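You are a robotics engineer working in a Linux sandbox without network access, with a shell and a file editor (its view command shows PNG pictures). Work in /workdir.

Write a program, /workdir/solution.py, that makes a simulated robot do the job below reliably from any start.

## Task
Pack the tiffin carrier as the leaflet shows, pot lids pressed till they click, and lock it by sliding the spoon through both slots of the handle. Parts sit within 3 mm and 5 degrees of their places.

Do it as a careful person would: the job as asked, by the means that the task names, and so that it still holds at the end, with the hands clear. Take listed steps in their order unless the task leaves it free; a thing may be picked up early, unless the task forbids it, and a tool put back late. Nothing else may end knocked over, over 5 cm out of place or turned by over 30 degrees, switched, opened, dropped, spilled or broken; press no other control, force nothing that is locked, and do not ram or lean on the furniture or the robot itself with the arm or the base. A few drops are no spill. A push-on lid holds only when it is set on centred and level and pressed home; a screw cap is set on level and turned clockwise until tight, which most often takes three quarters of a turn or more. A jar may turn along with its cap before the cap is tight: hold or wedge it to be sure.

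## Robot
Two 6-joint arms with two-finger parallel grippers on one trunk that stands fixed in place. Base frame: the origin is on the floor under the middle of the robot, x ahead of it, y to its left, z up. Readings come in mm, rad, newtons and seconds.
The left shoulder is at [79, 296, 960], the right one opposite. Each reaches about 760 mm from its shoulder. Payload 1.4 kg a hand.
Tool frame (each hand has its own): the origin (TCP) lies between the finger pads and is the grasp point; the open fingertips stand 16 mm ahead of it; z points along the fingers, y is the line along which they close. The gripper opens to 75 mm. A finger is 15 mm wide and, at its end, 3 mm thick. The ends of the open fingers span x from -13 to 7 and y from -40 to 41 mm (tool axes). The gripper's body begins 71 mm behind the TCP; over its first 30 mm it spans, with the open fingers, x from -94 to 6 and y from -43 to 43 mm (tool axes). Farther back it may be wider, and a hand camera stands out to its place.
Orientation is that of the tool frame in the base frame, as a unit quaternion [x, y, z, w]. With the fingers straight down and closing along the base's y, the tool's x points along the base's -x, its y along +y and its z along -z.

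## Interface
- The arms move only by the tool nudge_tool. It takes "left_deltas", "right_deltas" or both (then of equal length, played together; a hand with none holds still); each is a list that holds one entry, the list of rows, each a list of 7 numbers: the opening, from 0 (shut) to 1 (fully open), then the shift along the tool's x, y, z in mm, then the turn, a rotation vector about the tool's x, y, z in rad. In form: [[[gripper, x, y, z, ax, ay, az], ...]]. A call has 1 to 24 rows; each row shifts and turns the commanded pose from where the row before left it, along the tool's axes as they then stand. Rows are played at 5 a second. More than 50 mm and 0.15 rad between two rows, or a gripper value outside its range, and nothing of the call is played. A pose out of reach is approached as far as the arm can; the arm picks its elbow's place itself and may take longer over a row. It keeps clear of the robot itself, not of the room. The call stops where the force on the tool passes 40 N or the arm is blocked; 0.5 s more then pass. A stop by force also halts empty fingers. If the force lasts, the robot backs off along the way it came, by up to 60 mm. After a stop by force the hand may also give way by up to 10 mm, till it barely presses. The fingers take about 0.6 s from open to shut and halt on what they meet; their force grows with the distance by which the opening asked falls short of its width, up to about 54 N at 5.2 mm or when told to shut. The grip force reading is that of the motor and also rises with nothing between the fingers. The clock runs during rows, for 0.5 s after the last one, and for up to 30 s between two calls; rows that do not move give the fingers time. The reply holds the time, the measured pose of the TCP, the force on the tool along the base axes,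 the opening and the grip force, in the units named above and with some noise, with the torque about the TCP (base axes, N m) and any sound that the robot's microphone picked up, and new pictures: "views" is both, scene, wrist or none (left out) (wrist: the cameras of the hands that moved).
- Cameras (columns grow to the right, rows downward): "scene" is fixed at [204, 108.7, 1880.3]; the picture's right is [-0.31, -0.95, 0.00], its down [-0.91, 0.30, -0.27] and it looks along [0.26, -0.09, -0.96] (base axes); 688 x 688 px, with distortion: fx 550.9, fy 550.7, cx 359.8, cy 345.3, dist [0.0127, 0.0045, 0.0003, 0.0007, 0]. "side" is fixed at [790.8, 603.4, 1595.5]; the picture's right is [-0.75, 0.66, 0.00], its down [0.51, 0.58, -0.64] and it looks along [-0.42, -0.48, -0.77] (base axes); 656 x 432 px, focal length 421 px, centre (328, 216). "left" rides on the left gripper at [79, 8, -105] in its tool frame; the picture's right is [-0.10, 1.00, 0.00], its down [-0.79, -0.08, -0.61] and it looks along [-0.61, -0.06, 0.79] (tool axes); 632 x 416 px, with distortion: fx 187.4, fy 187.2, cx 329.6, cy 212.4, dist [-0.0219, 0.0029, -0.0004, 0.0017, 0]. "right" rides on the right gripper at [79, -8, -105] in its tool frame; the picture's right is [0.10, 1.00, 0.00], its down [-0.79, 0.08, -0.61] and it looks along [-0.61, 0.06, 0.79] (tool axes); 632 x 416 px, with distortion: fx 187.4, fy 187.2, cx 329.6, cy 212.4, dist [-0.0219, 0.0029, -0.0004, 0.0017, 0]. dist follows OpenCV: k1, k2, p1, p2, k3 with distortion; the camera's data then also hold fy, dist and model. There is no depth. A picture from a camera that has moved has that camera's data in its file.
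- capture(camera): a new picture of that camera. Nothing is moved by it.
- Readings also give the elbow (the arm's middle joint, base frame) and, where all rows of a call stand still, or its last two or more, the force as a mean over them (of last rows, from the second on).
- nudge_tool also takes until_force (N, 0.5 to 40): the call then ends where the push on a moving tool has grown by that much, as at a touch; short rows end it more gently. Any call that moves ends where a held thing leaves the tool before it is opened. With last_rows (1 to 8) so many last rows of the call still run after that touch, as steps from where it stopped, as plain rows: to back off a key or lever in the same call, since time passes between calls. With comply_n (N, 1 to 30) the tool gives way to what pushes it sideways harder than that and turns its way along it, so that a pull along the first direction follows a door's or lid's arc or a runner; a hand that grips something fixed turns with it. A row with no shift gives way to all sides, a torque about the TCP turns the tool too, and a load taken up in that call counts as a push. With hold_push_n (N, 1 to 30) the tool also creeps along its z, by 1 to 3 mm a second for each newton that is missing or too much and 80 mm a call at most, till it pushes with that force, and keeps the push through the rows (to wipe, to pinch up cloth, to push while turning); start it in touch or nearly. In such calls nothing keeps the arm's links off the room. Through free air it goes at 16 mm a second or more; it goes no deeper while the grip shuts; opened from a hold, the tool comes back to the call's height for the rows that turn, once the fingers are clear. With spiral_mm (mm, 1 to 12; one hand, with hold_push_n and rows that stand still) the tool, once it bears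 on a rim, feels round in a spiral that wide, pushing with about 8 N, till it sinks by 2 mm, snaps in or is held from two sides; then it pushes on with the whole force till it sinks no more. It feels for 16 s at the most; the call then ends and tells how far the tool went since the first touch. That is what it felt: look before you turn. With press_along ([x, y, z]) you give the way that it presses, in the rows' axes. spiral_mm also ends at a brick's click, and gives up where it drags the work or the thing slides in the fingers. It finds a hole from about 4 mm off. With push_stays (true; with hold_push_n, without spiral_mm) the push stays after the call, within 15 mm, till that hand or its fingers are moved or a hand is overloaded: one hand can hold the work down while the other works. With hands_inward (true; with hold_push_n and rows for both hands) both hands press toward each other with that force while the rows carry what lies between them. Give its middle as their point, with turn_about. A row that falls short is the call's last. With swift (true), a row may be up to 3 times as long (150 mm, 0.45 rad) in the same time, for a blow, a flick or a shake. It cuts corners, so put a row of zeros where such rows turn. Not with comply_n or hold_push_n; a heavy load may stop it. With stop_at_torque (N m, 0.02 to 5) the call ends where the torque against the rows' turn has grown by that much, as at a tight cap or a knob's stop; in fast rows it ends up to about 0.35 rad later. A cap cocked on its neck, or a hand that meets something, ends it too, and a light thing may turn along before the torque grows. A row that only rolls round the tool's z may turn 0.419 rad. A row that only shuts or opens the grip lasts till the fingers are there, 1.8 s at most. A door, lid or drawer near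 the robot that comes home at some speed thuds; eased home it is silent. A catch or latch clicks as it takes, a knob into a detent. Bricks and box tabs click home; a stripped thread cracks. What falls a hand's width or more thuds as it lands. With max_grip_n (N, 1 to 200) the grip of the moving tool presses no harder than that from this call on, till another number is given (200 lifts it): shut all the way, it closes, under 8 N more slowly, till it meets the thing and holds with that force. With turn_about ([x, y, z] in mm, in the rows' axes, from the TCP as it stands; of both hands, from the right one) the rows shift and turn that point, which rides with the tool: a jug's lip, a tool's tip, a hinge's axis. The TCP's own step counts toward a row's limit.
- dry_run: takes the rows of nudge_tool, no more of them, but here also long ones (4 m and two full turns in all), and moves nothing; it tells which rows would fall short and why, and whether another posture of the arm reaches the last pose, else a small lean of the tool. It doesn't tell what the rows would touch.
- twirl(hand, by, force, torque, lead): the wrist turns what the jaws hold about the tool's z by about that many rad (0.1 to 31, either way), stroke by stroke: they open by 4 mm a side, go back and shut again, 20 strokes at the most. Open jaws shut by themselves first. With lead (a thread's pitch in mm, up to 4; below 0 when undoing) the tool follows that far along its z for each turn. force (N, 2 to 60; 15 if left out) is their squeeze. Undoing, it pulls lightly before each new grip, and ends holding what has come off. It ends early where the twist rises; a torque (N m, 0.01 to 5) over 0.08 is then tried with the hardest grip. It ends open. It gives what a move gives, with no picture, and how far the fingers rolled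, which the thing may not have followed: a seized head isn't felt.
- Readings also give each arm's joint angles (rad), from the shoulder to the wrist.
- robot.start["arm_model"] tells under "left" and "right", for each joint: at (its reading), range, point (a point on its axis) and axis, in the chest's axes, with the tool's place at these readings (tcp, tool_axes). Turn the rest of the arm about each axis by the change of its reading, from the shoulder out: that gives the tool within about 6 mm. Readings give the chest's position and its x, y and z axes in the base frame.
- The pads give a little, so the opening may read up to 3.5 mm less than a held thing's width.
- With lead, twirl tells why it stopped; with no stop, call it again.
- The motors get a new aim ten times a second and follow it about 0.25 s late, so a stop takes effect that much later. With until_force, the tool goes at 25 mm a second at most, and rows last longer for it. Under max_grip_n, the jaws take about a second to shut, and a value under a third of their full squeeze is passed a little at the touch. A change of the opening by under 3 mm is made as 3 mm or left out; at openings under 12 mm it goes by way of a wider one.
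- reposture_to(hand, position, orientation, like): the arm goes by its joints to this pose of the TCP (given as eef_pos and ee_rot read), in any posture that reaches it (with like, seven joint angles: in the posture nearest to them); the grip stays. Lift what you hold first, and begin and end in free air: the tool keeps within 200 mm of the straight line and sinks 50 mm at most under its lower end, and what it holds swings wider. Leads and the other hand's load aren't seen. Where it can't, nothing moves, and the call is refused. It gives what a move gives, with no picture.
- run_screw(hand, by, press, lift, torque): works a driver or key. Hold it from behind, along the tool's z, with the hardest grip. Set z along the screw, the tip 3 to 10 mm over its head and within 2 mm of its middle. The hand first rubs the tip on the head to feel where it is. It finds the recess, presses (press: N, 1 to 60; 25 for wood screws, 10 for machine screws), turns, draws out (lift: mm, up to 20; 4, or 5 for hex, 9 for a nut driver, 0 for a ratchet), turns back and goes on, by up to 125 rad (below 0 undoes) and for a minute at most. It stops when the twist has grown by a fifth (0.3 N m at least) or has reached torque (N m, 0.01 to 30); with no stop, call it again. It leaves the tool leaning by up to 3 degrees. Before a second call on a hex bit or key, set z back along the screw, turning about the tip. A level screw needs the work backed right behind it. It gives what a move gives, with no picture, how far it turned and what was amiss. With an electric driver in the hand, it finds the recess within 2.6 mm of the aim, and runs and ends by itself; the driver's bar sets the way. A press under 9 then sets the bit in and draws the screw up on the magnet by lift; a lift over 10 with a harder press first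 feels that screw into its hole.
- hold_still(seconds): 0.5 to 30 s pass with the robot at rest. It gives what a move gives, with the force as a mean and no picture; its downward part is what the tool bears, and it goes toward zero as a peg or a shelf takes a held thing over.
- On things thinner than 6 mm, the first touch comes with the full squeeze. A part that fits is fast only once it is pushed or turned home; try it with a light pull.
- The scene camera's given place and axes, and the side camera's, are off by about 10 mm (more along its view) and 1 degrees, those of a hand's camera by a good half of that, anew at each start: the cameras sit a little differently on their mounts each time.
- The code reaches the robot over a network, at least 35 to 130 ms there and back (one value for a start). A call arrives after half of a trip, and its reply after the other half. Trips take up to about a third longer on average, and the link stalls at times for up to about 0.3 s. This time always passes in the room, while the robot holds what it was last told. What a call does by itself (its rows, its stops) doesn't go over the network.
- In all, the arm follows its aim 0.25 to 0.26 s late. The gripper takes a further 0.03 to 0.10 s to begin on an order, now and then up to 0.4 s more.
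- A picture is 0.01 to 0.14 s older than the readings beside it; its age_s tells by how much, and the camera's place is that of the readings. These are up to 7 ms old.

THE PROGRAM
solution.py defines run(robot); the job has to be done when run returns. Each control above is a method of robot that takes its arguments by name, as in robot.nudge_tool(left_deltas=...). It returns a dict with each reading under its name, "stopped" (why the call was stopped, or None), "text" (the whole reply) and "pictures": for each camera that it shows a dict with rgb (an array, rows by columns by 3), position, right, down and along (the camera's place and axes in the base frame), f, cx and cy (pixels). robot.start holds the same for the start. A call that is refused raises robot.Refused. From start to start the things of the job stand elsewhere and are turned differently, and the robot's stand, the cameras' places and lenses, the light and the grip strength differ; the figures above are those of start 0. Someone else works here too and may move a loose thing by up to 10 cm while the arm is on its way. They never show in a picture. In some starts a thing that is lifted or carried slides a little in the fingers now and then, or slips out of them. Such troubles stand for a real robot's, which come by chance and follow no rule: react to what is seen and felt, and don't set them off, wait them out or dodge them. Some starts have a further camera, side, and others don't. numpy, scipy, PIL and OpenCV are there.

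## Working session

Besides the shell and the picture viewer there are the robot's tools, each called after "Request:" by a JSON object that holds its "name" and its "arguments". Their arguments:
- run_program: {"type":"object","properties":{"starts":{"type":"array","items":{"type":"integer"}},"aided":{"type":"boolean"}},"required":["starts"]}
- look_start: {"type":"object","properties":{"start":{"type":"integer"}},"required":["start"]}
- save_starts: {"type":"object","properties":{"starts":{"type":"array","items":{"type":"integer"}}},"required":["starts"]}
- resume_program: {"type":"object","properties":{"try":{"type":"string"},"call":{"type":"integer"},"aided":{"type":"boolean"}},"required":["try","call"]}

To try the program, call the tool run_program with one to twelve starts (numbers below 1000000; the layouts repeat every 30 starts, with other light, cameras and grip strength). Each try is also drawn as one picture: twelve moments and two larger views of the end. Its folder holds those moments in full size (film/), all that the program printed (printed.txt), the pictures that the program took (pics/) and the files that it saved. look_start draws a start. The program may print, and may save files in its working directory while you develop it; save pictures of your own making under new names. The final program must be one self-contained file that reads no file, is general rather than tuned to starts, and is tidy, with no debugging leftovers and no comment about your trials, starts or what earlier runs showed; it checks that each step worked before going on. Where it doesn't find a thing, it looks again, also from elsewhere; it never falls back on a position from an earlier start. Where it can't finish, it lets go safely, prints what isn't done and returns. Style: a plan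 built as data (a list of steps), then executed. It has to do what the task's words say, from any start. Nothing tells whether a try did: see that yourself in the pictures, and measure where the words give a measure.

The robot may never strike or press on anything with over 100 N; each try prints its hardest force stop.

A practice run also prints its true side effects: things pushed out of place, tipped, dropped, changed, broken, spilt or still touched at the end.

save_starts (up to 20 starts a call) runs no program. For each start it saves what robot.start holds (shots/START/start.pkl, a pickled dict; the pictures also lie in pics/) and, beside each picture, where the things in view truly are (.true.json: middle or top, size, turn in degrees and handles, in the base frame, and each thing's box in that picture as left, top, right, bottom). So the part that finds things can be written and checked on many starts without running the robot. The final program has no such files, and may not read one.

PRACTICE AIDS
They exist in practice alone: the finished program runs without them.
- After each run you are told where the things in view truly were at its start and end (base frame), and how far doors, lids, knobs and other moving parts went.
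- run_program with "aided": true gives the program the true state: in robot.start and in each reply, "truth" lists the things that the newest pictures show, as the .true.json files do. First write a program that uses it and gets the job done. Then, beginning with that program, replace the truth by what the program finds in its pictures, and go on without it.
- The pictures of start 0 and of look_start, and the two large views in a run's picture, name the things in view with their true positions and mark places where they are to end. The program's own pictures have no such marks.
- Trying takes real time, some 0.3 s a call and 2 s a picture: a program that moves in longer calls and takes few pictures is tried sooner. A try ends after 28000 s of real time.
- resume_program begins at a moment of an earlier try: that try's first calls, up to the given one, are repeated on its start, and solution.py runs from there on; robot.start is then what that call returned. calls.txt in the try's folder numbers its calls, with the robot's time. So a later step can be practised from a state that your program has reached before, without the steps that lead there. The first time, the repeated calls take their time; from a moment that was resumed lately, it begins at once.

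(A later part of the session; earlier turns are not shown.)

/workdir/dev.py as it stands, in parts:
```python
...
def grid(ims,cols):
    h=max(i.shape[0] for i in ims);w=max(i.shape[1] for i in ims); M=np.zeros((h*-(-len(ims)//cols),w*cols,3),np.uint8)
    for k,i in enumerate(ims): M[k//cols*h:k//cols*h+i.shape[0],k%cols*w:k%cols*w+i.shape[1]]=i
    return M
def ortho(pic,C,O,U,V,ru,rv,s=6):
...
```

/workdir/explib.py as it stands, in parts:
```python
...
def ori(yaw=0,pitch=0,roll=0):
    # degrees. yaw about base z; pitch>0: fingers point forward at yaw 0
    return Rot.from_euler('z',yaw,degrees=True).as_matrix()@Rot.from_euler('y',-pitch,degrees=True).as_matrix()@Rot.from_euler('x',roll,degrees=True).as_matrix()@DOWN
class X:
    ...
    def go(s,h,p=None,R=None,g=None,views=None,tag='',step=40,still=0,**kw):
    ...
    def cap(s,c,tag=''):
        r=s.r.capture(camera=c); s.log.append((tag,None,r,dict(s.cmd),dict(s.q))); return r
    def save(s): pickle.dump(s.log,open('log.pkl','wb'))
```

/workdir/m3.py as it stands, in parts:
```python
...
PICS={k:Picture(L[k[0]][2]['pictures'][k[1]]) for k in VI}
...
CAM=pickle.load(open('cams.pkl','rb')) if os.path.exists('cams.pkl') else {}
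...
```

Request:
{"name": "run_program", "arguments": {"starts": [0,1,3,4,5,8,13,16,18,22,25,29], "aided": true}}

```text
start 0: the program ran to its end; ended at 18 s after 9 calls; force stops 0; side effects: none; picture: runs/008_start0/film.png
truly, at the start (base frame, mm): red tin middle [420.0, 445.0, 787.0], turned -90.0 degrees; chutney pot middle [370.0, -65.0, 776.0], turned 0.0 degrees; chutney pot middle [370.0, -135.0, 776.0], turned -90.0 degrees; chutney pot middle [370.0, -205.0, 776.0], turned -90.0 degrees; pitha roll middle [343.0, -290.0, 769.0], turned -90.0 degrees; cross divider middle [550.0, -90.0, 777.0], turned 0.0 degrees; orange laddoo middle [520.0, -217.0, 777.0], turned 0.0 degrees; white coconut laddoo middle [520.0, -287.0, 777.0], turned 0.0 degrees; green tin middle [580.0, 445.0, 787.0], turned -90.0 degrees; orange laddoo middle [590.0, -217.0, 777.0], turned 0.0 degrees; pitha roll middle [395.0, -290.0, 769.0], turned -90.0 degrees; pitha roll middle [447.0, -290.0, 769.0], turned -90.0 degrees; white coconut laddoo middle [590.0, -287.0, 777.0], turned 0.0 degrees; carrier lid middle [553.0, 308.0, 791.0], turned 0.0 degrees; carrier handle middle [410.0, 100.0, 798.0], turned -90.0 degrees; locking spoon middle [325.0, 78.0, 775.0], turned -90.0 degrees
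truly, at the end (base frame, mm): red tin middle [420.0, 445.0, 787.0], turned -90.0 degrees; chutney pot middle [370.0, -65.0, 776.0], turned 0.0 degrees; chutney pot middle [370.0, -135.0, 776.0], turned -90.0 degrees; chutney pot middle [370.0, -205.0, 776.0], turned -90.0 degrees; pitha roll middle [343.0, -290.0, 769.0], turned -90.0 degrees; cross divider middle [550.0, -90.0, 777.0], turned 0.0 degrees; orange laddoo middle [520.0, -217.0, 777.0], turned 0.0 degrees; white coconut laddoo middle [520.0, -287.0, 777.0], turned 0.0 degrees; green tin middle [580.0, 445.0, 787.0], turned -90.0 degrees; orange laddoo middle [590.0, -217.0, 777.0], turned 0.0 degrees; pitha roll middle [395.0, -290.0, 769.0], turned -90.0 degrees; pitha roll middle [447.0, -290.0, 769.0], turned -90.0 degrees; white coconut laddoo middle [590.0, -287.0, 777.0], turned 0.0 degrees; carrier lid middle [553.0, 308.0, 791.0], turned 0.0 degrees; carrier handle middle [410.0, 100.0, 798.0], turned -90.0 degrees; locking spoon middle [325.0, 78.0, 775.0], turned -90.0 degrees
1  left t 2.6 cmd [ 140  500 1020] err [-0.9  0.4 -0.8] rot [0.  0.2 0.1] F [-0.6, -0.6, -0.9] gap 75.0 0.0  
2  right t 5.2 cmd [ 140 -500 1020] err [ 0.4  0.  -0.7] rot [-0.1  0.1  0.2] F [-0.2, 0.8, -0.3] gap 75.0 0.0  
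4  left t 8.0 cmd [ 300  330 1010] err [-1.6  0.3  0.6] rot [-0.2 -0.2  0.3] F [-3.0, -0.3, -2.2] gap 75.0 0.0  
5  left t 10.0 cmd [ 330  110 1010] err [-0.6  1.8 -1. ] rot [-0.1  0.1 -0.1] F [-1.9, 1.2, -0.6] gap 0.0 39.9  
6  left t 11.9 cmd [ 300  330 1010] err [0.  0.6 0.3] rot [0.3 0.  0.2] F [0.8, -0.2, 0.4] gap 74.5 0.1  
7  right t 14.6 cmd [ 300 -330 1010] err [ 0.9 -0.1  0.5] rot [ 0.1  0.  -0.1] F [-2.4, 0.9, -0.7] gap 75.0 0.1  
8  right t 16.4 cmd [ 330 -110 1010] err [-0.8 -0.4  0.6] rot [ 0.2  0.1 -0.1] F [-2.8, -2.2, -1.6] gap 0.0 42.4  
9  right t 18.2 cmd [ 300 -330 1010] err [-0.4 -0.1  0.6] rot [-0.1  0.1  0.1] F [-0.7, 0.2, -1.8] gap 74.8 0.0

start 1: the program ran to its end; ended at 18 s after 9 calls; force stops 0; side effects: none; picture: runs/008_start1/film.png
truly, at the start (base frame, mm): red tin middle [470.0, 295.0, 787.0], turned -90.0 degrees; chutney pot middle [420.0, -215.0, 776.0], turned 0.0 degrees; chutney pot middle [420.0, -285.0, 776.0], turned -90.0 degrees; chutney pot middle [420.0, -355.0, 776.0], turned -90.0 degrees; pitha roll middle [393.0, -440.0, 769.0], turned -90.0 degrees; cross divider middle [600.0, -240.0, 777.0], turned 0.0 degrees; orange laddoo middle [570.0, -367.0, 777.0], turned 0.0 degrees; white coconut laddoo middle [570.0, -437.0, 777.0], turned 0.0 degrees; green tin middle [630.0, 295.0, 787.0], turned -90.0 degrees; orange laddoo middle [640.0, -367.0, 777.0], turned 0.0 degrees; pitha roll middle [445.0, -440.0, 769.0], turned -90.0 degrees; pitha roll middle [497.0, -440.0, 769.0], turned -90.0 degrees; white coconut laddoo middle [640.0, -437.0, 777.0], turned 0.0 degrees; carrier lid middle [600.0, 136.0, 771.0], turned -1.0 degrees; carrier handle middle [460.0, -50.0, 798.0],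 turned -90.0 degrees; locking spoon middle [375.0, -72.0, 775.0], turned -90.0 degrees
truly, at the end (base frame, mm): red tin middle [470.0, 295.0, 787.0], turned -90.0 degrees; chutney pot middle [420.0, -215.0, 776.0], turned 0.0 degrees; chutney pot middle [420.0, -285.0, 776.0], turned -90.0 degrees; chutney pot middle [420.0, -355.0, 776.0], turned -90.0 degrees; pitha roll middle [393.0, -440.0, 769.0], turned -90.0 degrees; cross divider middle [600.0, -240.0, 777.0], turned 0.0 degrees; orange laddoo middle [570.0, -367.0, 777.0], turned 0.0 degrees; white coconut laddoo middle [570.0, -437.0, 777.0], turned 0.0 degrees; green tin middle [630.0, 295.0, 787.0], turned -90.0 degrees; orange laddoo middle [640.0, -367.0, 777.0], turned 0.0 degrees; pitha roll middle [445.0, -440.0, 769.0], turned -90.0 degrees; pitha roll middle [497.0, -440.0, 769.0], turned -90.0 degrees; white coconut laddoo middle [640.0, -437.0, 777.0], turned 0.0 degrees; carrier lid middle [600.0, 136.0, 771.0], turned -1.0 degrees; carrier handle middle [460.0, -50.0, 798.0], turned -90.0 degrees; locking spoon middle [375.0, -72.0, 775.0], turned -90.0 degrees
1  left t 2.6 cmd [ 140  500 1020] err [-1.2 -0.4 -0.4] rot [-0.1  0.2 -0. ] F [-0.7, -1.6, -1.4] gap 74.9 0.1  
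2  right t 5.2 cmd [ 140 -500 1020] err [-0.2 -0.7  0.2] rot [0.1 0.2 0.2] F [-0.4, 0.5, -0.5] gap 74.9 0.0  
4  left t 7.8 cmd [ 300  330 1010] err [-1.2  0.   0.4] rot [ 0.2  0.2 -0.1] F [-1.2, 0.3, -0.9] gap 74.9 0.0  
5  left t 9.6 cmd [ 330  110 1010] err [-0.9 -0.1 -0.3] rot [-0.3  0.3 -0.3] F [-1.7, 1.0, -1.2] gap 0.0 40.0  
6  left t 11.3 cmd [ 300  330 1010] err [ 1.  -0.6 -0.7] rot [ 0.1 -0.2  0. ] F [0.1, -1.0, 0.5] gap 74.2 0.1  
7  right t 14.1 cmd [ 300 -330 1010] err [-0.3  0.5  0.4] rot [ 0.2  0.  -0.3] F [0.2, 0.0, -0.1] gap 74.9 0.1  
8  right t 15.9 cmd [ 330 -110 1010] err [-1.3  0.1 -0.2] rot [0.2 0.3 0.2] F [-2.3, -1.9, -2.0] gap 0.0 38.3  
9  right t 17.6 cmd [ 300 -330 1010] err [-0.4 -0.5  0.5] rot [-0.2  0.   0. ] F [-1.4, 0.7, -1.3] gap 74.9 0.1

start 3: the program ran to its end; ended at 18 s after 9 calls; force stops 0; side effects: none; picture: runs/008_start3/film.png
truly, at the start (base frame, mm): red tin middle [470.0, 395.0, 787.0], turned -90.0 degrees; chutney pot middle [420.0, -115.0, 776.0], turned 0.0 degrees; chutney pot middle [420.0, -185.0, 776.0], turned -90.0 degrees; chutney pot middle [420.0, -255.0, 776.0], turned -90.0 degrees; pitha roll middle [393.0, -340.0, 769.0], turned -90.0 degrees; cross divider middle [600.0, -140.0, 777.0], turned 0.0 degrees; orange laddoo middle [570.0, -267.0, 777.0], turned 0.0 degrees; white coconut laddoo middle [570.0, -337.0, 777.0], turned 0.0 degrees; green tin middle [630.0, 398.0, 787.0], turned -90.0 degrees; orange laddoo middle [640.0, -267.0, 777.0], turned 0.0 degrees; pitha roll middle [445.0, -340.0, 769.0], turned -90.0 degrees; pitha roll middle [497.0, -340.0, 769.0], turned -90.0 degrees; white coconut laddoo middle [640.0, -337.0, 777.0], turned 0.0 degrees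; carrier lid middle [593.0, 262.0, 791.0], turned -11.0 degrees; carrier handle middle [460.0, 50.0, 798.0], turned -90.0 degrees; locking spoon middle [375.0, 28.0, 775.0], turned -90.0 degrees
truly, at the end (base frame, mm): red tin middle [470.0, 395.0, 787.0], turned -90.0 degrees; chutney pot middle [420.0, -115.0, 776.0], turned 0.0 degrees; chutney pot middle [420.0, -185.0, 776.0], turned -90.0 degrees; chutney pot middle [420.0, -255.0, 776.0], turned -90.0 degrees; pitha roll middle [393.0, -340.0, 769.0], turned -90.0 degrees; cross divider middle [600.0, -140.0, 777.0], turned 0.0 degrees; orange laddoo middle [570.0, -267.0, 777.0], turned 0.0 degrees; white coconut laddoo middle [570.0, -337.0, 777.0], turned 0.0 degrees; green tin middle [630.0, 398.0, 787.0], turned -90.0 degrees; orange laddoo middle [640.0, -267.0, 777.0], turned 0.0 degrees; pitha roll middle [445.0, -340.0, 769.0], turned -90.0 degrees; pitha roll middle [497.0, -340.0, 769.0], turned -90.0 degrees; white coconut laddoo middle [640.0, -337.0, 777.0], turned 0.0 degrees; carrier lid middle [593.0, 262.0, 791.0], turned -11.0 degrees; carrier handle middle [460.0, 50.0, 798.0], turned -90.0 degrees; locking spoon middle [375.0, 28.0, 775.0], turned -90.0 degrees
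1  left t 2.6 cmd [ 140  500 1020] err [-1.  -0.5  0.6] rot [ 0.1 -0.2  0.2] F [-0.8, -1.3, -0.7] gap 75.0 0.3  
2  right t 5.2 cmd [ 140 -500 1020] err [ 0.7 -0.4  0.9] rot [-0.   0.2  0. ] F [0.5, -1.1, 1.5] gap 75.0 0.0  
4  left t 7.9 cmd [ 300  330 1010] err [-0.5 -0.1  1.3] rot [-0.3  0.   0. ] F [-1.0, -0.7, -1.8] gap 75.0 0.0  
5  left t 9.6 cmd [ 330  110 1010] err [-2.1  0.   3.6] rot [-0.2  0.1 -0.3] F [0.3, 0.9, 1.0] gap 0.0 41.0  
6  left t 11.4 cmd [ 300  330 1010] err [ 1.6 -1.2  0.5] rot [0. 0. 0.] F [-0.1, 0.1, 0.3] gap 75.0 0.1  
7  right t 13.9 cmd [ 300 -330 1010] err [-1.2 -0.8 -1.2] rot [ 0.   0.  -0.2] F [2.5, -0.9, 1.5] gap 75.0 0.1  
8  right t 15.7 cmd [ 330 -110 1010] err [-1.1 -0.6  0.4] rot [ 0.1  0.  -0.2] F [-1.4, -1.9, -1.0] gap 0.0 41.8  
9  right t 17.5 cmd [ 300 -330 1010] err [ 0.6 -0.6 -1.5] rot [-0.1 -0.1  0. ] F [-2.4, 0.8, -1.6] gap 75.0 0.0

start 4: the program ran to its end; ended at 18 s after 9 calls; force stops 0; side effects: none; picture: runs/008_start4/film.png
truly, at the start (base frame, mm): red tin middle [420.0, 245.0, 787.0], turned -90.0 degrees; chutney pot middle [370.0, -265.0, 776.0], turned 0.0 degrees; chutney pot middle [370.0, -335.0, 776.0], turned -90.0 degrees; chutney pot middle [370.0, -405.0, 776.0], turned -90.0 degrees; pitha roll middle [343.0, -490.0, 769.0], turned -90.0 degrees; cross divider middle [550.0, -290.0, 777.0], turned 0.0 degrees; orange laddoo middle [520.0, -417.0, 777.0], turned 0.0 degrees; white coconut laddoo middle [520.0, -487.0, 777.0], turned 0.0 degrees; green tin middle [580.0, 245.0, 787.0], turned -90.0 degrees; orange laddoo middle [590.0, -417.0, 777.0], turned 0.0 degrees; pitha roll middle [395.0, -490.0, 769.0], turned -90.0 degrees; pitha roll middle [447.0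, -490.0, 769.0], turned -90.0 degrees; white coconut laddoo middle [590.0, -487.0, 777.0], turned 0.0 degrees; carrier lid middle [545.0, 75.0, 771.0], turned 0.0 degrees; carrier handle middle [410.0, -100.0, 798.0], turned -90.0 degrees; locking spoon middle [325.0, -122.0, 775.0], turned -90.0 degrees
truly, at the end (base frame, mm): red tin middle [420.0, 245.0, 787.0], turned -90.0 degrees; chutney pot middle [370.0, -265.0, 776.0], turned 0.0 degrees; chutney pot middle [370.0, -335.0, 776.0], turned -90.0 degrees; chutney pot middle [370.0, -405.0, 776.0], turned -90.0 degrees; pitha roll middle [343.0, -490.0, 769.0], turned -90.0 degrees; cross divider middle [550.0, -290.0, 777.0], turned 0.0 degrees; orange laddoo middle [520.0, -417.0, 777.0], turned 0.0 degrees; white coconut laddoo middle [520.0, -487.0, 777.0], turned 0.0 degrees; green tin middle [580.0, 245.0, 787.0], turned -90.0 degrees; orange laddoo middle [590.0, -417.0, 777.0], turned 0.0 degrees; pitha roll middle [395.0, -490.0, 769.0], turned -90.0 degrees; pitha roll middle [447.0, -490.0, 769.0], turned -90.0 degrees; white coconut laddoo middle [590.0, -487.0, 777.0], turned 0.0 degrees; carrier lid middle [545.0, 75.0, 771.0], turned 0.0 degrees; carrier handle middle [410.0, -100.0, 798.0], turned -90.0 degrees; locking spoon middle [325.0, -122.0, 775.0], turned -90.0 degrees
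1  left t 3.0 cmd [ 140  500 1020] err [-2.3 -1.7  1.5] rot [ 0.2 -0.   0.2] F [-0.9, -2.5, -1.7] gap 75.0 0.0  
2  right t 5.6 cmd [ 140 -500 1020] err [-2.1  1.2 -0.1] rot [-0.3 -0.1 -0.1] F [-0.5, 1.6, -1.4] gap 75.0 0.0  
4  left t 8.2 cmd [ 300  330 1010] err [ 0.3 -0.4  0.2] rot [ 0.  -0.1  0.2] F [1.9, 1.0, 0.0] gap 75.0 0.0  
5  left t 10.0 cmd [ 330  110 1010] err [-1.2 -0.7  0.2] rot [0.  0.1 0.1] F [-1.3, 1.4, -0.9] gap 0.0 41.4  
6  left t 11.8 cmd [ 300  330 1010] err [1.1 0.6 0.8] rot [0.2 0.  0.1] F [-1.9, 0.0, -2.4] gap 75.0 0.0  
7  right t 14.4 cmd [ 300 -330 1010] err [-0.7  0.2 -0.1] rot [ 0.   0.1 -0.2] F [-2.3, 0.0, -0.3] gap 75.0 0.2  
8  right t 16.2 cmd [ 330 -110 1010] err [-2.2  0.7 -1. ] rot [ 0.1  0.  -0.1] F [-3.3, -1.7, -1.0] gap 0.0 41.8  
9  right t 18.0 cmd [ 300 -330 1010] err [-0.3  1.2 -1.1] rot [-0.1 -0.6  0. ] F [1.1, -0.4, 0.9] gap 74.5 0.1

start 5: the program ran to its end; ended at 18 s after 9 calls; force stops 0; side effects: none; picture: runs/008_start5/film.png
truly, at the start (base frame, mm): red tin middle [420.0, 295.0, 787.0], turned -90.0 degrees; chutney pot middle [370.0, -215.0, 776.0], turned 0.0 degrees; chutney pot middle [370.0, -285.0, 776.0], turned -90.0 degrees; chutney pot middle [370.0, -355.0, 776.0], turned -90.0 degrees; pitha roll middle [343.0, -440.0, 769.0], turned -90.0 degrees; cross divider middle [550.0, -240.0, 777.0], turned 0.0 degrees; orange laddoo middle [520.0, -367.0, 777.0], turned 0.0 degrees; white coconut laddoo middle [520.0, -437.0, 777.0], turned 0.0 degrees; green tin middle [580.0, 295.0, 787.0], turned -90.0 degrees; orange laddoo middle [590.0, -367.0, 777.0], turned 0.0 degrees; pitha roll middle [395.0, -440.0, 769.0], turned -90.0 degrees; pitha roll middle [447.0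, -440.0, 769.0], turned -90.0 degrees; white coconut laddoo middle [590.0, -437.0, 777.0], turned 0.0 degrees; carrier lid middle [556.0, 126.0, 771.0], turned 3.0 degrees; carrier handle middle [410.0, -50.0, 798.0], turned -90.0 degrees; locking spoon middle [325.0, -72.0, 775.0], turned -90.0 degrees
truly, at the end (base frame, mm): red tin middle [420.0, 295.0, 787.0], turned -90.0 degrees; chutney pot middle [370.0, -215.0, 776.0], turned 0.0 degrees; chutney pot middle [370.0, -285.0, 776.0], turned -90.0 degrees; chutney pot middle [370.0, -355.0, 776.0], turned -90.0 degrees; pitha roll middle [343.0, -440.0, 769.0], turned -90.0 degrees; cross divider middle [550.0, -240.0, 777.0], turned 0.0 degrees; orange laddoo middle [520.0, -367.0, 777.0], turned 0.0 degrees; white coconut laddoo middle [520.0, -437.0, 777.0], turned 0.0 degrees; green tin middle [580.0, 295.0, 787.0], turned -90.0 degrees; orange laddoo middle [590.0, -367.0, 777.0], turned 0.0 degrees; pitha roll middle [395.0, -440.0, 769.0], turned -90.0 degrees; pitha roll middle [447.0, -440.0, 769.0], turned -90.0 degrees; white coconut laddoo middle [590.0, -437.0, 777.0], turned 0.0 degrees; carrier lid middle [556.0, 126.0, 771.0], turned 3.0 degrees; carrier handle middle [410.0, -50.0, 798.0], turned -90.0 degrees; locking spoon middle [325.0, -72.0, 775.0], turned -90.0 degrees
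1  left t 2.8 cmd [ 140  500 1020] err [-0.6 -0.2  1.4] rot [0.3 0.  0.2] F [-0.6, -2.9, -1.6] gap 75.0 0.0  
2  right t 5.6 cmd [ 140 -500 1020] err [ 0.9 -0.1 -1.2] rot [-0.3  0.  -0.2] F [-0.2, 2.2, -1.5] gap 75.0 0.1  
4  left t 8.2 cmd [ 300  330 1010] err [-0.2 -0.4  0.4] rot [0.  0.2 0.1] F [-2.8, -0.1, -2.3] gap 75.0 0.2  
5  left t 10.0 cmd [ 330  110 1010] err [-0.9  0.4  1.7] rot [-0.1  0.3 -0.2] F [-0.4, 0.0, 0.6] gap 0.0 39.8  
6  left t 11.7 cmd [ 300  330 1010] err [1.7 0.6 2.5] rot [ 0.1 -0.2  0.2] F [1.1, 0.0, 0.2] gap 74.5 0.0  
7  right t 14.3 cmd [ 300 -330 1010] err [-0.3  0.4  0.6] rot [ 0.1  0.1 -0.1] F [-1.2, 0.7, -1.0] gap 75.0 0.0  
8  right t 16.3 cmd [ 330 -110 1010] err [ 0.9  2.5 -1.4] rot [0.  0.  0.1] F [-0.7, 0.4, 0.5] gap 0.0 39.7  
9  right t 18.0 cmd [ 300 -330 1010] err [ 1.2 -1.6  0.4] rot [-0.2 -0.2  0. ] F [-1.1, 0.4, 0.4] gap 74.9 0.0

start 8: the program ran to its end; ended at 18 s after 9 calls; force stops 0; side effects: none; picture: runs/008_start8/film.png
truly, at the start (base frame, mm): red tin middle [420.0, 395.0, 787.0], turned -90.0 degrees; chutney pot middle [370.0, -115.0, 776.0], turned 0.0 degrees; chutney pot middle [370.0, -185.0, 776.0], turned -90.0 degrees; chutney pot middle [370.0, -255.0, 776.0], turned -90.0 degrees; pitha roll middle [343.0, -340.0, 769.0], turned -90.0 degrees; cross divider middle [550.0, -140.0, 777.0], turned 0.0 degrees; orange laddoo middle [520.0, -267.0, 777.0], turned 0.0 degrees; white coconut laddoo middle [520.0, -337.0, 777.0], turned 0.0 degrees; green tin middle [580.0, 395.0, 787.0], turned -90.0 degrees; orange laddoo middle [590.0, -267.0, 777.0], turned 0.0 degrees; pitha roll middle [395.0, -340.0, 769.0], turned -90.0 degrees; pitha roll middle [447.0, -340.0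, 769.0], turned -90.0 degrees; white coconut laddoo middle [590.0, -337.0, 777.0], turned 0.0 degrees; carrier lid middle [563.0, 236.0, 771.0], turned 3.0 degrees; carrier handle middle [410.0, 50.0, 798.0], turned -90.0 degrees; locking spoon middle [325.0, 28.0, 775.0], turned -90.0 degrees
truly, at the end (base frame, mm): red tin middle [420.0, 395.0, 787.0], turned -90.0 degrees; chutney pot middle [370.0, -115.0, 776.0], turned 0.0 degrees; chutney pot middle [370.0, -185.0, 776.0], turned -90.0 degrees; chutney pot middle [370.0, -255.0, 776.0], turned -90.0 degrees; pitha roll middle [343.0, -340.0, 769.0], turned -90.0 degrees; cross divider middle [550.0, -140.0, 777.0], turned 0.0 degrees; orange laddoo middle [520.0, -267.0, 777.0], turned 0.0 degrees; white coconut laddoo middle [520.0, -337.0, 777.0], turned 0.0 degrees; green tin middle [580.0, 395.0, 787.0], turned -90.0 degrees; orange laddoo middle [590.0, -267.0, 777.0], turned 0.0 degrees; pitha roll middle [395.0, -340.0, 769.0], turned -90.0 degrees; pitha roll middle [447.0, -340.0, 769.0], turned -90.0 degrees; white coconut laddoo middle [590.0, -337.0, 777.0], turned 0.0 degrees; carrier lid middle [563.0, 236.0, 771.0], turned 3.0 degrees; carrier handle middle [410.0, 50.0, 798.0], turned -90.0 degrees; locking spoon middle [325.0, 28.0, 775.0], turned -90.0 degrees
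1  left t 2.6 cmd [ 140  500 1020] err [ 0.6  0.1 -2.3] rot [ 0.2 -0.  -0.2] F [-0.6, -2.0, -2.5] gap 75.1 0.0  
2  right t 5.2 cmd [ 140 -500 1020] err [ 0.5 -0.2 -0.9] rot [-0.2  0.1  0.3] F [1.2, -1.7, 1.6] gap 75.1 0.1  
4  left t 7.9 cmd [ 300  330 1010] err [-0.6  1.2 -0.9] rot [-0.1  0.1  0.1] F [-0.7, -1.1, -0.7] gap 75.1 0.1  
5  left t 9.9 cmd [ 330  110 1010] err [ 1.1  1.  -0.7] rot [ 0.   0.1 -0.2] F [-3.0, 2.3, -1.4] gap 0.0 36.8  
6  left t 11.7 cmd [ 300  330 1010] err [-0.5  1.6  0.9] rot [ 0.1 -0.3  0. ] F [1.6, 0.7, -0.2] gap 75.1 0.0  
7  right t 14.4 cmd [ 300 -330 1010] err [0.3 2.5 0.2] rot [ 0.1  0.  -0.2] F [-1.0, 0.3, 0.1] gap 75.1 0.1  
8  right t 16.3 cmd [ 330 -110 1010] err [-2.3  0.3  1.4] rot [ 0.  -0.1  0.2] F [-2.2, -2.1, -1.6] gap 0.0 38.4  
9  right t 18.1 cmd [ 300 -330 1010] err [-1.4  1.3 -0.1] rot [ 0.1 -0.1  0. ] F [1.4, -0.3, 0.9] gap 74.3 0.1

start 13: the program ran to its end; ended at 18 s after 9 calls; force stops 0; side effects: none; picture: runs/008_start13/film.png
truly, at the start (base frame, mm): red tin middle [470.0, 245.0, 787.0], turned -90.0 degrees; chutney pot middle [420.0, -265.0, 776.0], turned 0.0 degrees; chutney pot middle [420.0, -335.0, 776.0], turned -90.0 degrees; chutney pot middle [420.0, -405.0, 776.0], turned -90.0 degrees; pitha roll middle [393.0, -490.0, 769.0], turned -90.0 degrees; cross divider middle [600.0, -290.0, 777.0], turned 0.0 degrees; orange laddoo middle [570.0, -417.0, 777.0], turned 0.0 degrees; white coconut laddoo middle [570.0, -487.0, 777.0], turned 0.0 degrees; green tin middle [630.0, 248.0, 787.0], turned -90.0 degrees; orange laddoo middle [640.0, -417.0, 777.0], turned 0.0 degrees; pitha roll middle [445.0, -490.0, 769.0], turned -90.0 degrees; pitha roll middle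 [497.0, -490.0, 769.0], turned -90.0 degrees; white coconut laddoo middle [640.0, -487.0, 777.0], turned 0.0 degrees; carrier lid middle [599.0, 111.0, 791.0], turned 0.0 degrees; carrier handle middle [460.0, -100.0, 798.0], turned -90.0 degrees; locking spoon middle [375.0, -122.0, 775.0], turned -90.0 degrees
truly, at the end (base frame, mm): red tin middle [470.0, 245.0, 787.0], turned -90.0 degrees; chutney pot middle [420.0, -265.0, 776.0], turned 0.0 degrees; chutney pot middle [420.0, -335.0, 776.0], turned -90.0 degrees; chutney pot middle [420.0, -405.0, 776.0], turned -90.0 degrees; pitha roll middle [393.0, -490.0, 769.0], turned -90.0 degrees; cross divider middle [600.0, -290.0, 777.0], turned 0.0 degrees; orange laddoo middle [570.0, -417.0, 777.0], turned 0.0 degrees; white coconut laddoo middle [570.0, -487.0, 777.0], turned 0.0 degrees; green tin middle [630.0, 248.0, 787.0], turned -90.0 degrees; orange laddoo middle [640.0, -417.0, 777.0], turned 0.0 degrees; pitha roll middle [445.0, -490.0, 769.0], turned -90.0 degrees; pitha roll middle [497.0, -490.0, 769.0], turned -90.0 degrees; white coconut laddoo middle [640.0, -487.0, 777.0], turned 0.0 degrees; carrier lid middle [599.0, 111.0, 791.0], turned 0.0 degrees; carrier handle middle [460.0, -100.0, 798.0], turned -90.0 degrees; locking spoon middle [375.0, -122.0, 775.0], turned -90.0 degrees
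1  left t 3.0 cmd [ 140  500 1020] err [-1.2  0.2 -0.3] rot [0.1 0.1 0.2] F [-0.3, 0.7, 0.1] gap 75.1 0.0  
2  right t 5.6 cmd [ 140 -500 1020] err [ 0.5 -0.6 -0.7] rot [0.1 0.2 0. ] F [-1.3, 1.6, -1.9] gap 75.1 0.1  
4  left t 8.2 cmd [ 300  330 1010] err [-0.3 -0.4  1.7] rot [ 0.  -0.3  0.3] F [-2.6, -0.2, -1.1] gap 75.1 0.2  
5  left t 10.0 cmd [ 330  110 1010] err [0.2 1.7 1. ] rot [-0.  -0.1 -0.2] F [-2.6, 1.8, -1.6] gap 0.0 41.4  
6  left t 11.8 cmd [ 300  330 1010] err [-0.1  0.2  1.4] rot [0.1 0.1 0.1] F [0.7, 0.4, 0.1] gap 75.1 0.1  
7  right t 14.3 cmd [ 300 -330 1010] err [-0.8  0.7 -0.9] rot [ 0.2  0.2 -0.5] F [-0.8, -0.5, -1.5] gap 75.1 0.0  
8  right t 16.1 cmd [ 330 -110 1010] err [-1.   1.3 -0.1] rot [0.  0.  0.2] F [-1.5, -0.9, -1.4] gap 0.0 37.3  
9  right t 17.9 cmd [ 300 -330 1010] err [1.1 1.3 0.7] rot [-0.2 -0.1  0.1] F [0.8, 0.4, 0.1] gap 74.5 0.2

start 16: the program ran to its end; ended at 19 s after 9 calls; force stops 0; side effects: none; picture: runs/008_start16/film.png
truly, at the start (base frame, mm): red tin middle [420.0, 295.0, 787.0], turned -90.0 degrees; chutney pot middle [370.0, -215.0, 776.0], turned 0.0 degrees; chutney pot middle [370.0, -285.0, 776.0], turned -90.0 degrees; chutney pot middle [370.0, -355.0, 776.0], turned -90.0 degrees; pitha roll middle [343.0, -440.0, 769.0], turned -90.0 degrees; cross divider middle [550.0, -240.0, 777.0], turned 0.0 degrees; orange laddoo middle [520.0, -367.0, 777.0], turned 0.0 degrees; white coconut laddoo middle [520.0, -437.0, 777.0], turned 0.0 degrees; green tin middle [580.0, 296.0, 787.0], turned -90.0 degrees; orange laddoo middle [590.0, -367.0, 777.0], turned 0.0 degrees; pitha roll middle [395.0, -440.0, 769.0], turned -90.0 degrees; pitha roll middle [447.0, -440.0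, 769.0], turned -90.0 degrees; white coconut laddoo middle [590.0, -437.0, 777.0], turned 0.0 degrees; carrier lid middle [551.0, 156.0, 771.0], turned -5.0 degrees; carrier handle middle [410.0, -50.0, 798.0], turned -90.0 degrees; locking spoon middle [325.0, -72.0, 775.0], turned -90.0 degrees
truly, at the end (base frame, mm): red tin middle [420.0, 295.0, 787.0], turned -90.0 degrees; chutney pot middle [370.0, -215.0, 776.0], turned 0.0 degrees; chutney pot middle [370.0, -285.0, 776.0], turned -90.0 degrees; chutney pot middle [370.0, -355.0, 776.0], turned -90.0 degrees; pitha roll middle [343.0, -440.0, 769.0], turned -90.0 degrees; cross divider middle [550.0, -240.0, 777.0], turned 0.0 degrees; orange laddoo middle [520.0, -367.0, 777.0], turned 0.0 degrees; white coconut laddoo middle [520.0, -437.0, 777.0], turned 0.0 degrees; green tin middle [580.0, 296.0, 787.0], turned -90.0 degrees; orange laddoo middle [590.0, -367.0, 777.0], turned 0.0 degrees; pitha roll middle [395.0, -440.0, 769.0], turned -90.0 degrees; pitha roll middle [447.0, -440.0, 769.0], turned -90.0 degrees; white coconut laddoo middle [590.0, -437.0, 777.0], turned 0.0 degrees; carrier lid middle [551.0, 156.0, 771.0], turned -5.0 degrees; carrier handle middle [410.0, -50.0, 798.0], turned -90.0 degrees; locking spoon middle [325.0, -72.0, 775.0], turned -90.0 degrees
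1  left t 2.8 cmd [ 140  500 1020] err [0.3 0.5 0.5] rot [ 0.2 -0.   0.1] F [-0.1, -1.4, -0.6] gap 75.0 0.1  
2  right t 5.7 cmd [ 140 -500 1020] err [-1.8 -1.6 -0.7] rot [-0.3 -0.2 -0.2] F [0.1, 1.5, 0.1] gap 75.0 0.1  
4  left t 8.5 cmd [ 300  330 1010] err [ 1.5 -0.7 -3.3] rot [-0.3  0.   0.2] F [-3.1, -0.2, -1.1] gap 75.0 0.1  
5  left t 10.3 cmd [ 330  110 1010] err [-1.  -0.3 -1.7] rot [0.  0.1 0.1] F [-2.0, 2.2, -1.8] gap 0.0 38.8  
6  left t 12.2 cmd [ 300  330 1010] err [ 2.1 -1.  -0.4] rot [-0.1 -0.2 -0.1] F [-2.9, -0.3, -0.9] gap 74.8 0.0  
7  right t 14.9 cmd [ 300 -330 1010] err [-0.9  1.9 -0.6] rot [ 0.  -0.2 -0.3] F [-2.9, 0.7, -1.4] gap 75.0 0.1  
8  right t 16.7 cmd [ 330 -110 1010] err [-3.7  4.3 -1.9] rot [0.2 0.1 0.1] F [-2.0, -2.4, -2.0] gap 0.0 40.3  
9  right t 18.6 cmd [ 300 -330 1010] err [ 1.7 -1.9 -0.3] rot [-0.1 -0.3  0.1] F [-1.0, 0.1, -0.5] gap 74.5 0.0

start 18: the program ran to its end; ended at 18 s after 9 calls; force stops 0; side effects: none; picture: runs/008_start18/film.png
truly, at the start (base frame, mm): red tin middle [370.0, 295.0, 787.0], turned -90.0 degrees; chutney pot middle [320.0, -215.0, 776.0], turned 0.0 degrees; chutney pot middle [320.0, -285.0, 776.0], turned -90.0 degrees; chutney pot middle [320.0, -355.0, 776.0], turned -90.0 degrees; pitha roll middle [293.0, -440.0, 769.0], turned -90.0 degrees; cross divider middle [500.0, -240.0, 777.0], turned 0.0 degrees; orange laddoo middle [470.0, -367.0, 777.0], turned 0.0 degrees; white coconut laddoo middle [470.0, -437.0, 777.0], turned 0.0 degrees; green tin middle [531.0, 298.0, 787.0], turned -90.0 degrees; orange laddoo middle [540.0, -367.0, 777.0], turned 0.0 degrees; pitha roll middle [345.0, -440.0, 769.0], turned -90.0 degrees; pitha roll middle [397.0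, -440.0, 769.0], turned -90.0 degrees; white coconut laddoo middle [540.0, -437.0, 777.0], turned 0.0 degrees; carrier lid middle [504.0, 161.0, 791.0], turned -4.0 degrees; carrier handle middle [360.0, -50.0, 798.0], turned -90.0 degrees; locking spoon middle [275.0, -72.0, 775.0], turned -90.0 degrees
truly, at the end (base frame, mm): red tin middle [370.0, 295.0, 787.0], turned -90.0 degrees; chutney pot middle [320.0, -215.0, 776.0], turned 0.0 degrees; chutney pot middle [320.0, -285.0, 776.0], turned -90.0 degrees; chutney pot middle [320.0, -355.0, 776.0], turned -90.0 degrees; pitha roll middle [293.0, -440.0, 769.0], turned -90.0 degrees; cross divider middle [500.0, -240.0, 777.0], turned 0.0 degrees; orange laddoo middle [470.0, -367.0, 777.0], turned 0.0 degrees; white coconut laddoo middle [470.0, -437.0, 777.0], turned 0.0 degrees; green tin middle [531.0, 298.0, 787.0], turned -90.0 degrees; orange laddoo middle [540.0, -367.0, 777.0], turned 0.0 degrees; pitha roll middle [345.0, -440.0, 769.0], turned -90.0 degrees; pitha roll middle [397.0, -440.0, 769.0], turned -90.0 degrees; white coconut laddoo middle [540.0, -437.0, 777.0], turned 0.0 degrees; carrier lid middle [504.0, 161.0, 791.0], turned -4.0 degrees; carrier handle middle [360.0, -50.0, 798.0], turned -90.0 degrees; locking spoon middle [275.0, -72.0, 775.0], turned -90.0 degrees
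1  left t 2.8 cmd [ 140  500 1020] err [ 1.1 -1.9  0. ] rot [0.1 0.1 0.1] F [-1.6, -1.7, -1.9] gap 74.9 0.1  
2  right t 5.4 cmd [ 140 -500 1020] err [-2.2  2.   0.7] rot [-0.1  0.1 -0.1] F [0.2, -0.8, 0.5] gap 74.9 0.0  
4  left t 8.0 cmd [ 300  330 1010] err [-0.3 -0.6 -0.1] rot [-0.2  0.   0.2] F [-1.3, -1.0, -0.9] gap 74.9 0.1  
5  left t 9.8 cmd [ 330  110 1010] err [-2.5 -2.2  0.1] rot [ 0.2  0.1 -0.2] F [-2.0, 1.9, -1.1] gap 0.0 40.8  
6  left t 11.6 cmd [ 300  330 1010] err [ 1.5 -0.6  0.2] rot [0.  0.  0.2] F [2.3, -0.2, 1.8] gap 74.9 0.1  
7  right t 14.1 cmd [ 300 -330 1010] err [-1.7 -1.3  1.4] rot [ 0.1  0.2 -0.3] F [-2.6, 0.4, -1.8] gap 74.9 0.1  
8  right t 16.3 cmd [ 330 -110 1010] err [-0.2 -0.7 -0.5] rot [-0.3  0.2 -0.1] F [-2.5, -1.3, -2.3] gap 0.0 38.7  
9  right t 18.1 cmd [ 300 -330 1010] err [1.2 0.9 0. ] rot [-0.1  0.  -0.1] F [0.6, 0.0, 0.3] gap 74.5 0.1

start 22: the program ran to its end; ended at 18 s after 9 calls; force stops 0; side effects: none; picture: runs/008_start22/film.png
truly, at the start (base frame, mm): red tin middle [370.0, 395.0, 787.0], turned -90.0 degrees; chutney pot middle [320.0, -115.0, 776.0], turned 0.0 degrees; chutney pot middle [320.0, -185.0, 776.0], turned -90.0 degrees; chutney pot middle [320.0, -255.0, 776.0], turned -90.0 degrees; pitha roll middle [293.0, -340.0, 769.0], turned -90.0 degrees; cross divider middle [500.0, -140.0, 777.0], turned 0.0 degrees; orange laddoo middle [470.0, -267.0, 777.0], turned 0.0 degrees; white coconut laddoo middle [470.0, -337.0, 777.0], turned 0.0 degrees; green tin middle [530.0, 395.0, 787.0], turned -90.0 degrees; orange laddoo middle [540.0, -267.0, 777.0], turned 0.0 degrees; pitha roll middle [345.0, -340.0, 769.0], turned -90.0 degrees; pitha roll middle [397.0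, -340.0, 769.0], turned -90.0 degrees; white coconut laddoo middle [540.0, -337.0, 777.0], turned 0.0 degrees; carrier lid middle [506.0, 228.0, 771.0], turned -3.0 degrees; carrier handle middle [360.0, 50.0, 798.0], turned -90.0 degrees; locking spoon middle [275.0, 28.0, 775.0], turned -90.0 degrees
truly, at the end (base frame, mm): red tin middle [370.0, 395.0, 787.0], turned -90.0 degrees; chutney pot middle [320.0, -115.0, 776.0], turned 0.0 degrees; chutney pot middle [320.0, -185.0, 776.0], turned -90.0 degrees; chutney pot middle [320.0, -255.0, 776.0], turned -90.0 degrees; pitha roll middle [293.0, -340.0, 769.0], turned -90.0 degrees; cross divider middle [500.0, -140.0, 777.0], turned 0.0 degrees; orange laddoo middle [470.0, -267.0, 777.0], turned 0.0 degrees; white coconut laddoo middle [470.0, -337.0, 777.0], turned 0.0 degrees; green tin middle [530.0, 395.0, 787.0], turned -90.0 degrees; orange laddoo middle [540.0, -267.0, 777.0], turned 0.0 degrees; pitha roll middle [345.0, -340.0, 769.0], turned -90.0 degrees; pitha roll middle [397.0, -340.0, 769.0], turned -90.0 degrees; white coconut laddoo middle [540.0, -337.0, 777.0], turned 0.0 degrees; carrier lid middle [506.0, 228.0, 771.0], turned -3.0 degrees; carrier handle middle [360.0, 50.0, 798.0], turned -90.0 degrees; locking spoon middle [275.0, 28.0, 775.0], turned -90.0 degrees
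1  left t 2.6 cmd [ 140  500 1020] err [ 1.5 -2.   0.2] rot [0.3 0.  0.1] F [0.0, -2.8, -2.3] gap 74.9 0.0  
2  right t 5.6 cmd [ 140 -500 1020] err [-0.5  1.3  0.5] rot [-0.2  0.3  0. ] F [-0.8, 1.9, -1.3] gap 74.9 0.0  
4  left t 8.5 cmd [ 300  330 1010] err [-1.  -0.9  0.7] rot [-0.3 -0.2  0.3] F [-1.8, -1.4, -1.6] gap 74.9 0.1  
5  left t 10.3 cmd [ 330  110 1010] err [-2.6  1.6  0.9] rot [-0.2  0.1  0.1] F [-2.5, 2.6, -1.3] gap 0.0 42.7  
6  left t 12.1 cmd [ 300  330 1010] err [ 0.  -0.7  0.8] rot [ 0.3 -0.3  0. ] F [-1.8, -0.6, -0.7] gap 74.9 0.0  
7  right t 14.7 cmd [ 300 -330 1010] err [-2.6 -0.4 -0.1] rot [ 0.1  0.1 -0.2] F [-2.2, -0.1, -0.8] gap 74.9 0.0  
8  right t 16.5 cmd [ 330 -110 1010] err [-0.1 -1.7  1.3] rot [ 0.   0.  -0.1] F [-2.1, -0.7, 0.3] gap 0.0 39.9  
9  right t 18.3 cmd [ 300 -330 1010] err [ 1.8 -1.5  1.5] rot [-0.1 -0.2 -0.2] F [1.5, 0.1, -0.1] gap 74.9 0.1

start 25: the program ran to its end; ended at 18 s after 9 calls; force stops 0; side effects: none; picture: runs/008_start25/film.png
truly, at the start (base frame, mm): red tin middle [470.0, 295.0, 787.0], turned -90.0 degrees; chutney pot middle [420.0, -215.0, 776.0], turned 0.0 degrees; chutney pot middle [420.0, -285.0, 776.0], turned -90.0 degrees; chutney pot middle [420.0, -355.0, 776.0], turned -90.0 degrees; pitha roll middle [393.0, -440.0, 769.0], turned -90.0 degrees; cross divider middle [600.0, -240.0, 777.0], turned 0.0 degrees; orange laddoo middle [570.0, -367.0, 777.0], turned 0.0 degrees; white coconut laddoo middle [570.0, -437.0, 777.0], turned 0.0 degrees; green tin middle [631.0, 299.0, 787.0], turned -90.0 degrees; orange laddoo middle [640.0, -367.0, 777.0], turned 0.0 degrees; pitha roll middle [445.0, -440.0, 769.0], turned -90.0 degrees; pitha roll middle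 [497.0, -440.0, 769.0], turned -90.0 degrees; white coconut laddoo middle [640.0, -437.0, 777.0], turned 0.0 degrees; carrier lid middle [594.0, 153.0, 771.0], turned -6.0 degrees; carrier handle middle [460.0, -50.0, 798.0], turned -90.0 degrees; locking spoon middle [375.0, -72.0, 775.0], turned -90.0 degrees
truly, at the end (base frame, mm): red tin middle [470.0, 295.0, 787.0], turned -90.0 degrees; chutney pot middle [420.0, -215.0, 776.0], turned 0.0 degrees; chutney pot middle [420.0, -285.0, 776.0], turned -90.0 degrees; chutney pot middle [420.0, -355.0, 776.0], turned -90.0 degrees; pitha roll middle [393.0, -440.0, 769.0], turned -90.0 degrees; cross divider middle [600.0, -240.0, 777.0], turned 0.0 degrees; orange laddoo middle [570.0, -367.0, 777.0], turned 0.0 degrees; white coconut laddoo middle [570.0, -437.0, 777.0], turned 0.0 degrees; green tin middle [631.0, 299.0, 787.0], turned -90.0 degrees; orange laddoo middle [640.0, -367.0, 777.0], turned 0.0 degrees; pitha roll middle [445.0, -440.0, 769.0], turned -90.0 degrees; pitha roll middle [497.0, -440.0, 769.0], turned -90.0 degrees; white coconut laddoo middle [640.0, -437.0, 777.0], turned 0.0 degrees; carrier lid middle [594.0, 153.0, 771.0], turned -6.0 degrees; carrier handle middle [460.0, -50.0, 798.0], turned -90.0 degrees; locking spoon middle [375.0, -72.0, 775.0], turned -90.0 degrees
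1  left t 2.6 cmd [ 140  500 1020] err [ 2.2 -1.7 -1. ] rot [0.1 0.1 0.1] F [-0.2, -1.6, -1.5] gap 74.9 0.1  
2  right t 5.3 cmd [ 140 -500 1020] err [-1.2 -1.4 -1.5] rot [-0.2  0.3  0.3] F [0.2, 0.3, 0.8] gap 74.9 0.1  
4  left t 8.1 cmd [ 300  330 1010] err [ 1.  -2.   0.9] rot [-0.2  0.3 -0.1] F [-1.8, 0.0, -1.7] gap 74.9 0.1  
5  left t 9.8 cmd [ 330  110 1010] err [-0.9 -0.2  0.9] rot [-0.2  0.1 -0.3] F [-1.7, 1.8, -2.4] gap 0.0 41.5  
6  left t 11.7 cmd [ 300  330 1010] err [ 0.3 -1.3  2.3] rot [ 0.2 -0.2  0.1] F [1.9, -0.6, 0.9] gap 74.9 0.0  
7  right t 14.3 cmd [ 300 -330 1010] err [0.3 2.5 1.7] rot [-0.1  0.  -0.2] F [-3.0, 0.3, -1.8] gap 74.9 0.1  
8  right t 16.1 cmd [ 330 -110 1010] err [-1.3  1.  -0.8] rot [-0.   0.1 -0.1] F [-1.7, -1.3, -1.6] gap 0.0 42.7  
9  right t 17.9 cmd [ 300 -330 1010] err [ 3.6 -1.3  2.9] rot [-0.2 -0.3  0. ] F [0.1, 0.6, -0.8] gap 74.6 0.1

start 29: the program ran to its end; ended at 18 s after 9 calls; force stops 0; side effects: none; picture: runs/008_start29/film.png
truly, at the start (base frame, mm): red tin middle [470.0, 345.0, 787.0], turned -90.0 degrees; chutney pot middle [420.0, -165.0, 776.0], turned 0.0 degrees; chutney pot middle [420.0, -235.0, 776.0], turned -90.0 degrees; chutney pot middle [420.0, -305.0, 776.0], turned -90.0 degrees; pitha roll middle [393.0, -390.0, 769.0], turned -90.0 degrees; cross divider middle [600.0, -190.0, 777.0], turned 0.0 degrees; orange laddoo middle [570.0, -317.0, 777.0], turned 0.0 degrees; white coconut laddoo middle [570.0, -387.0, 777.0], turned 0.0 degrees; green tin middle [630.0, 345.0, 787.0], turned -90.0 degrees; orange laddoo middle [640.0, -317.0, 777.0], turned 0.0 degrees; pitha roll middle [445.0, -390.0, 769.0], turned -90.0 degrees; pitha roll middle [497.0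, -390.0, 769.0], turned -90.0 degrees; white coconut laddoo middle [640.0, -387.0, 777.0], turned 0.0 degrees; carrier lid middle [611.0, 190.0, 771.0], turned -6.0 degrees; carrier handle middle [460.0, 0.0, 798.0], turned -90.0 degrees; locking spoon middle [375.0, -22.0, 775.0], turned -90.0 degrees
truly, at the end (base frame, mm): red tin middle [470.0, 345.0, 787.0], turned -90.0 degrees; chutney pot middle [420.0, -165.0, 776.0], turned 0.0 degrees; chutney pot middle [420.0, -235.0, 776.0], turned -90.0 degrees; chutney pot middle [420.0, -305.0, 776.0], turned -90.0 degrees; pitha roll middle [393.0, -390.0, 769.0], turned -90.0 degrees; cross divider middle [600.0, -190.0, 777.0], turned 0.0 degrees; orange laddoo middle [570.0, -317.0, 777.0], turned 0.0 degrees; white coconut laddoo middle [570.0, -387.0, 777.0], turned 0.0 degrees; green tin middle [630.0, 345.0, 787.0], turned -90.0 degrees; orange laddoo middle [640.0, -317.0, 777.0], turned 0.0 degrees; pitha roll middle [445.0, -390.0, 769.0], turned -90.0 degrees; pitha roll middle [497.0, -390.0, 769.0], turned -90.0 degrees; white coconut laddoo middle [640.0, -387.0, 777.0], turned 0.0 degrees; carrier lid middle [611.0, 190.0, 771.0], turned -6.0 degrees; carrier handle middle [460.0, 0.0, 798.0], turned -90.0 degrees; locking spoon middle [375.0, -22.0, 775.0], turned -90.0 degrees
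1  left t 2.8 cmd [ 140  500 1020] err [-0.5 -1.5 -0.3] rot [ 0.1 -0.1  0.1] F [-1.1, -2.5, -1.3] gap 75.0 0.1  
2  right t 5.4 cmd [ 140 -500 1020] err [-0.3 -0.4 -0.4] rot [-0.1  0.1  0. ] F [-1.2, 0.9, -1.1] gap 75.0 0.1  
4  left t 8.1 cmd [ 300  330 1010] err [-1.4  0.  -0.4] rot [0.  0.  0.5] F [-3.3, 0.4, -1.7] gap 75.0 0.0  
5  left t 9.9 cmd [ 330  110 1010] err [-2.   0.6 -0.3] rot [0.3 0.2 0.1] F [-2.7, 1.5, -1.7] gap 0.0 43.4  
6  left t 11.7 cmd [ 300  330 1010] err [-0.5 -0.4 -0.2] rot [ 0.  -0.2  0. ] F [0.4, -0.1, 1.4] gap 74.6 0.0  
7  right t 14.3 cmd [ 300 -330 1010] err [-1.7  0.3  0.3] rot [ 0.2  0.  -0.3] F [-1.4, 1.1, -0.2] gap 75.0 0.0  
8  right t 16.1 cmd [ 330 -110 1010] err [-0.1 -0.7  1.1] rot [ 0.1  0.3 -0.1] F [-3.2, -1.1, -1.3] gap 0.0 42.3  
9  right t 17.9 cmd [ 300 -330 1010] err [ 1.4 -0.4 -1. ] rot [ 0.  -0.1  0.3] F [1.5, -1.1, 0.7] gap 74.9 0.1
```

```bash
ls /workdir/runs
```

```text
003_start3
004_start0
005_start2
006_start2
007_start2
008_start0
008_start1
008_start13
008_start16
008_start18
008_start22
008_start25
008_start29
008_start3
008_start4
008_start5
008_start8
```

```bash
cd /workdir && cat > e6.py <<'EOF'
def run(robot):
    x=X(robot); W='wrist'
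    import builtins; pr=builtins.print; f=open('out.txt','w'); builtins.print=lambda *a,**k: pr(*a,file=f,flush=True)
    A=np.array([310,-150,1000.])
    x.go('right',[250,-400,1010],ori(-20))
    x.go('left',[290,150,1050],ori(-40,40))
    x.go('left',[300,40,1060],ori(-75,70),views=W,tag='bg')
    for g in (1,0.2):
        for yaw in (range(-75,141,30) if g==1 else range(135,-76,-30)):
            R=ori(yaw); x.go('right',A+R@[44,0,-0],R,g=g); x.cap('left',f'tt{yaw}')
    x.go('right',[250,-400,1010],ori(-20),g=1)
    x.go('left',[300,-20,1090],ori(-75,62),views=W,tag='bg2')
    A=np.array([310,-110,1020.])
    builtins.print=pr
    x.save()
EOF
cat kin.py explib.py e6.py > solution.py; export OMP_NUM_THREADS=1; cat > t.py <<'EOF'
from m3 import *
ims=[]
for key,c,z in(((21,'left'),(370,295),5),((22,'left'),(370,295),5),((25,'left'),(325.2,135.4),7),((23,'left'),(530,295),12)):
    ims.append(ortho(PICS[key],CAM[key],[c[0],c[1],759+z],X,Y,(-68,68),(-68,68),5))
save(grid(ims,2))
EOF
python3 t.py
```

```text
(no output)
```

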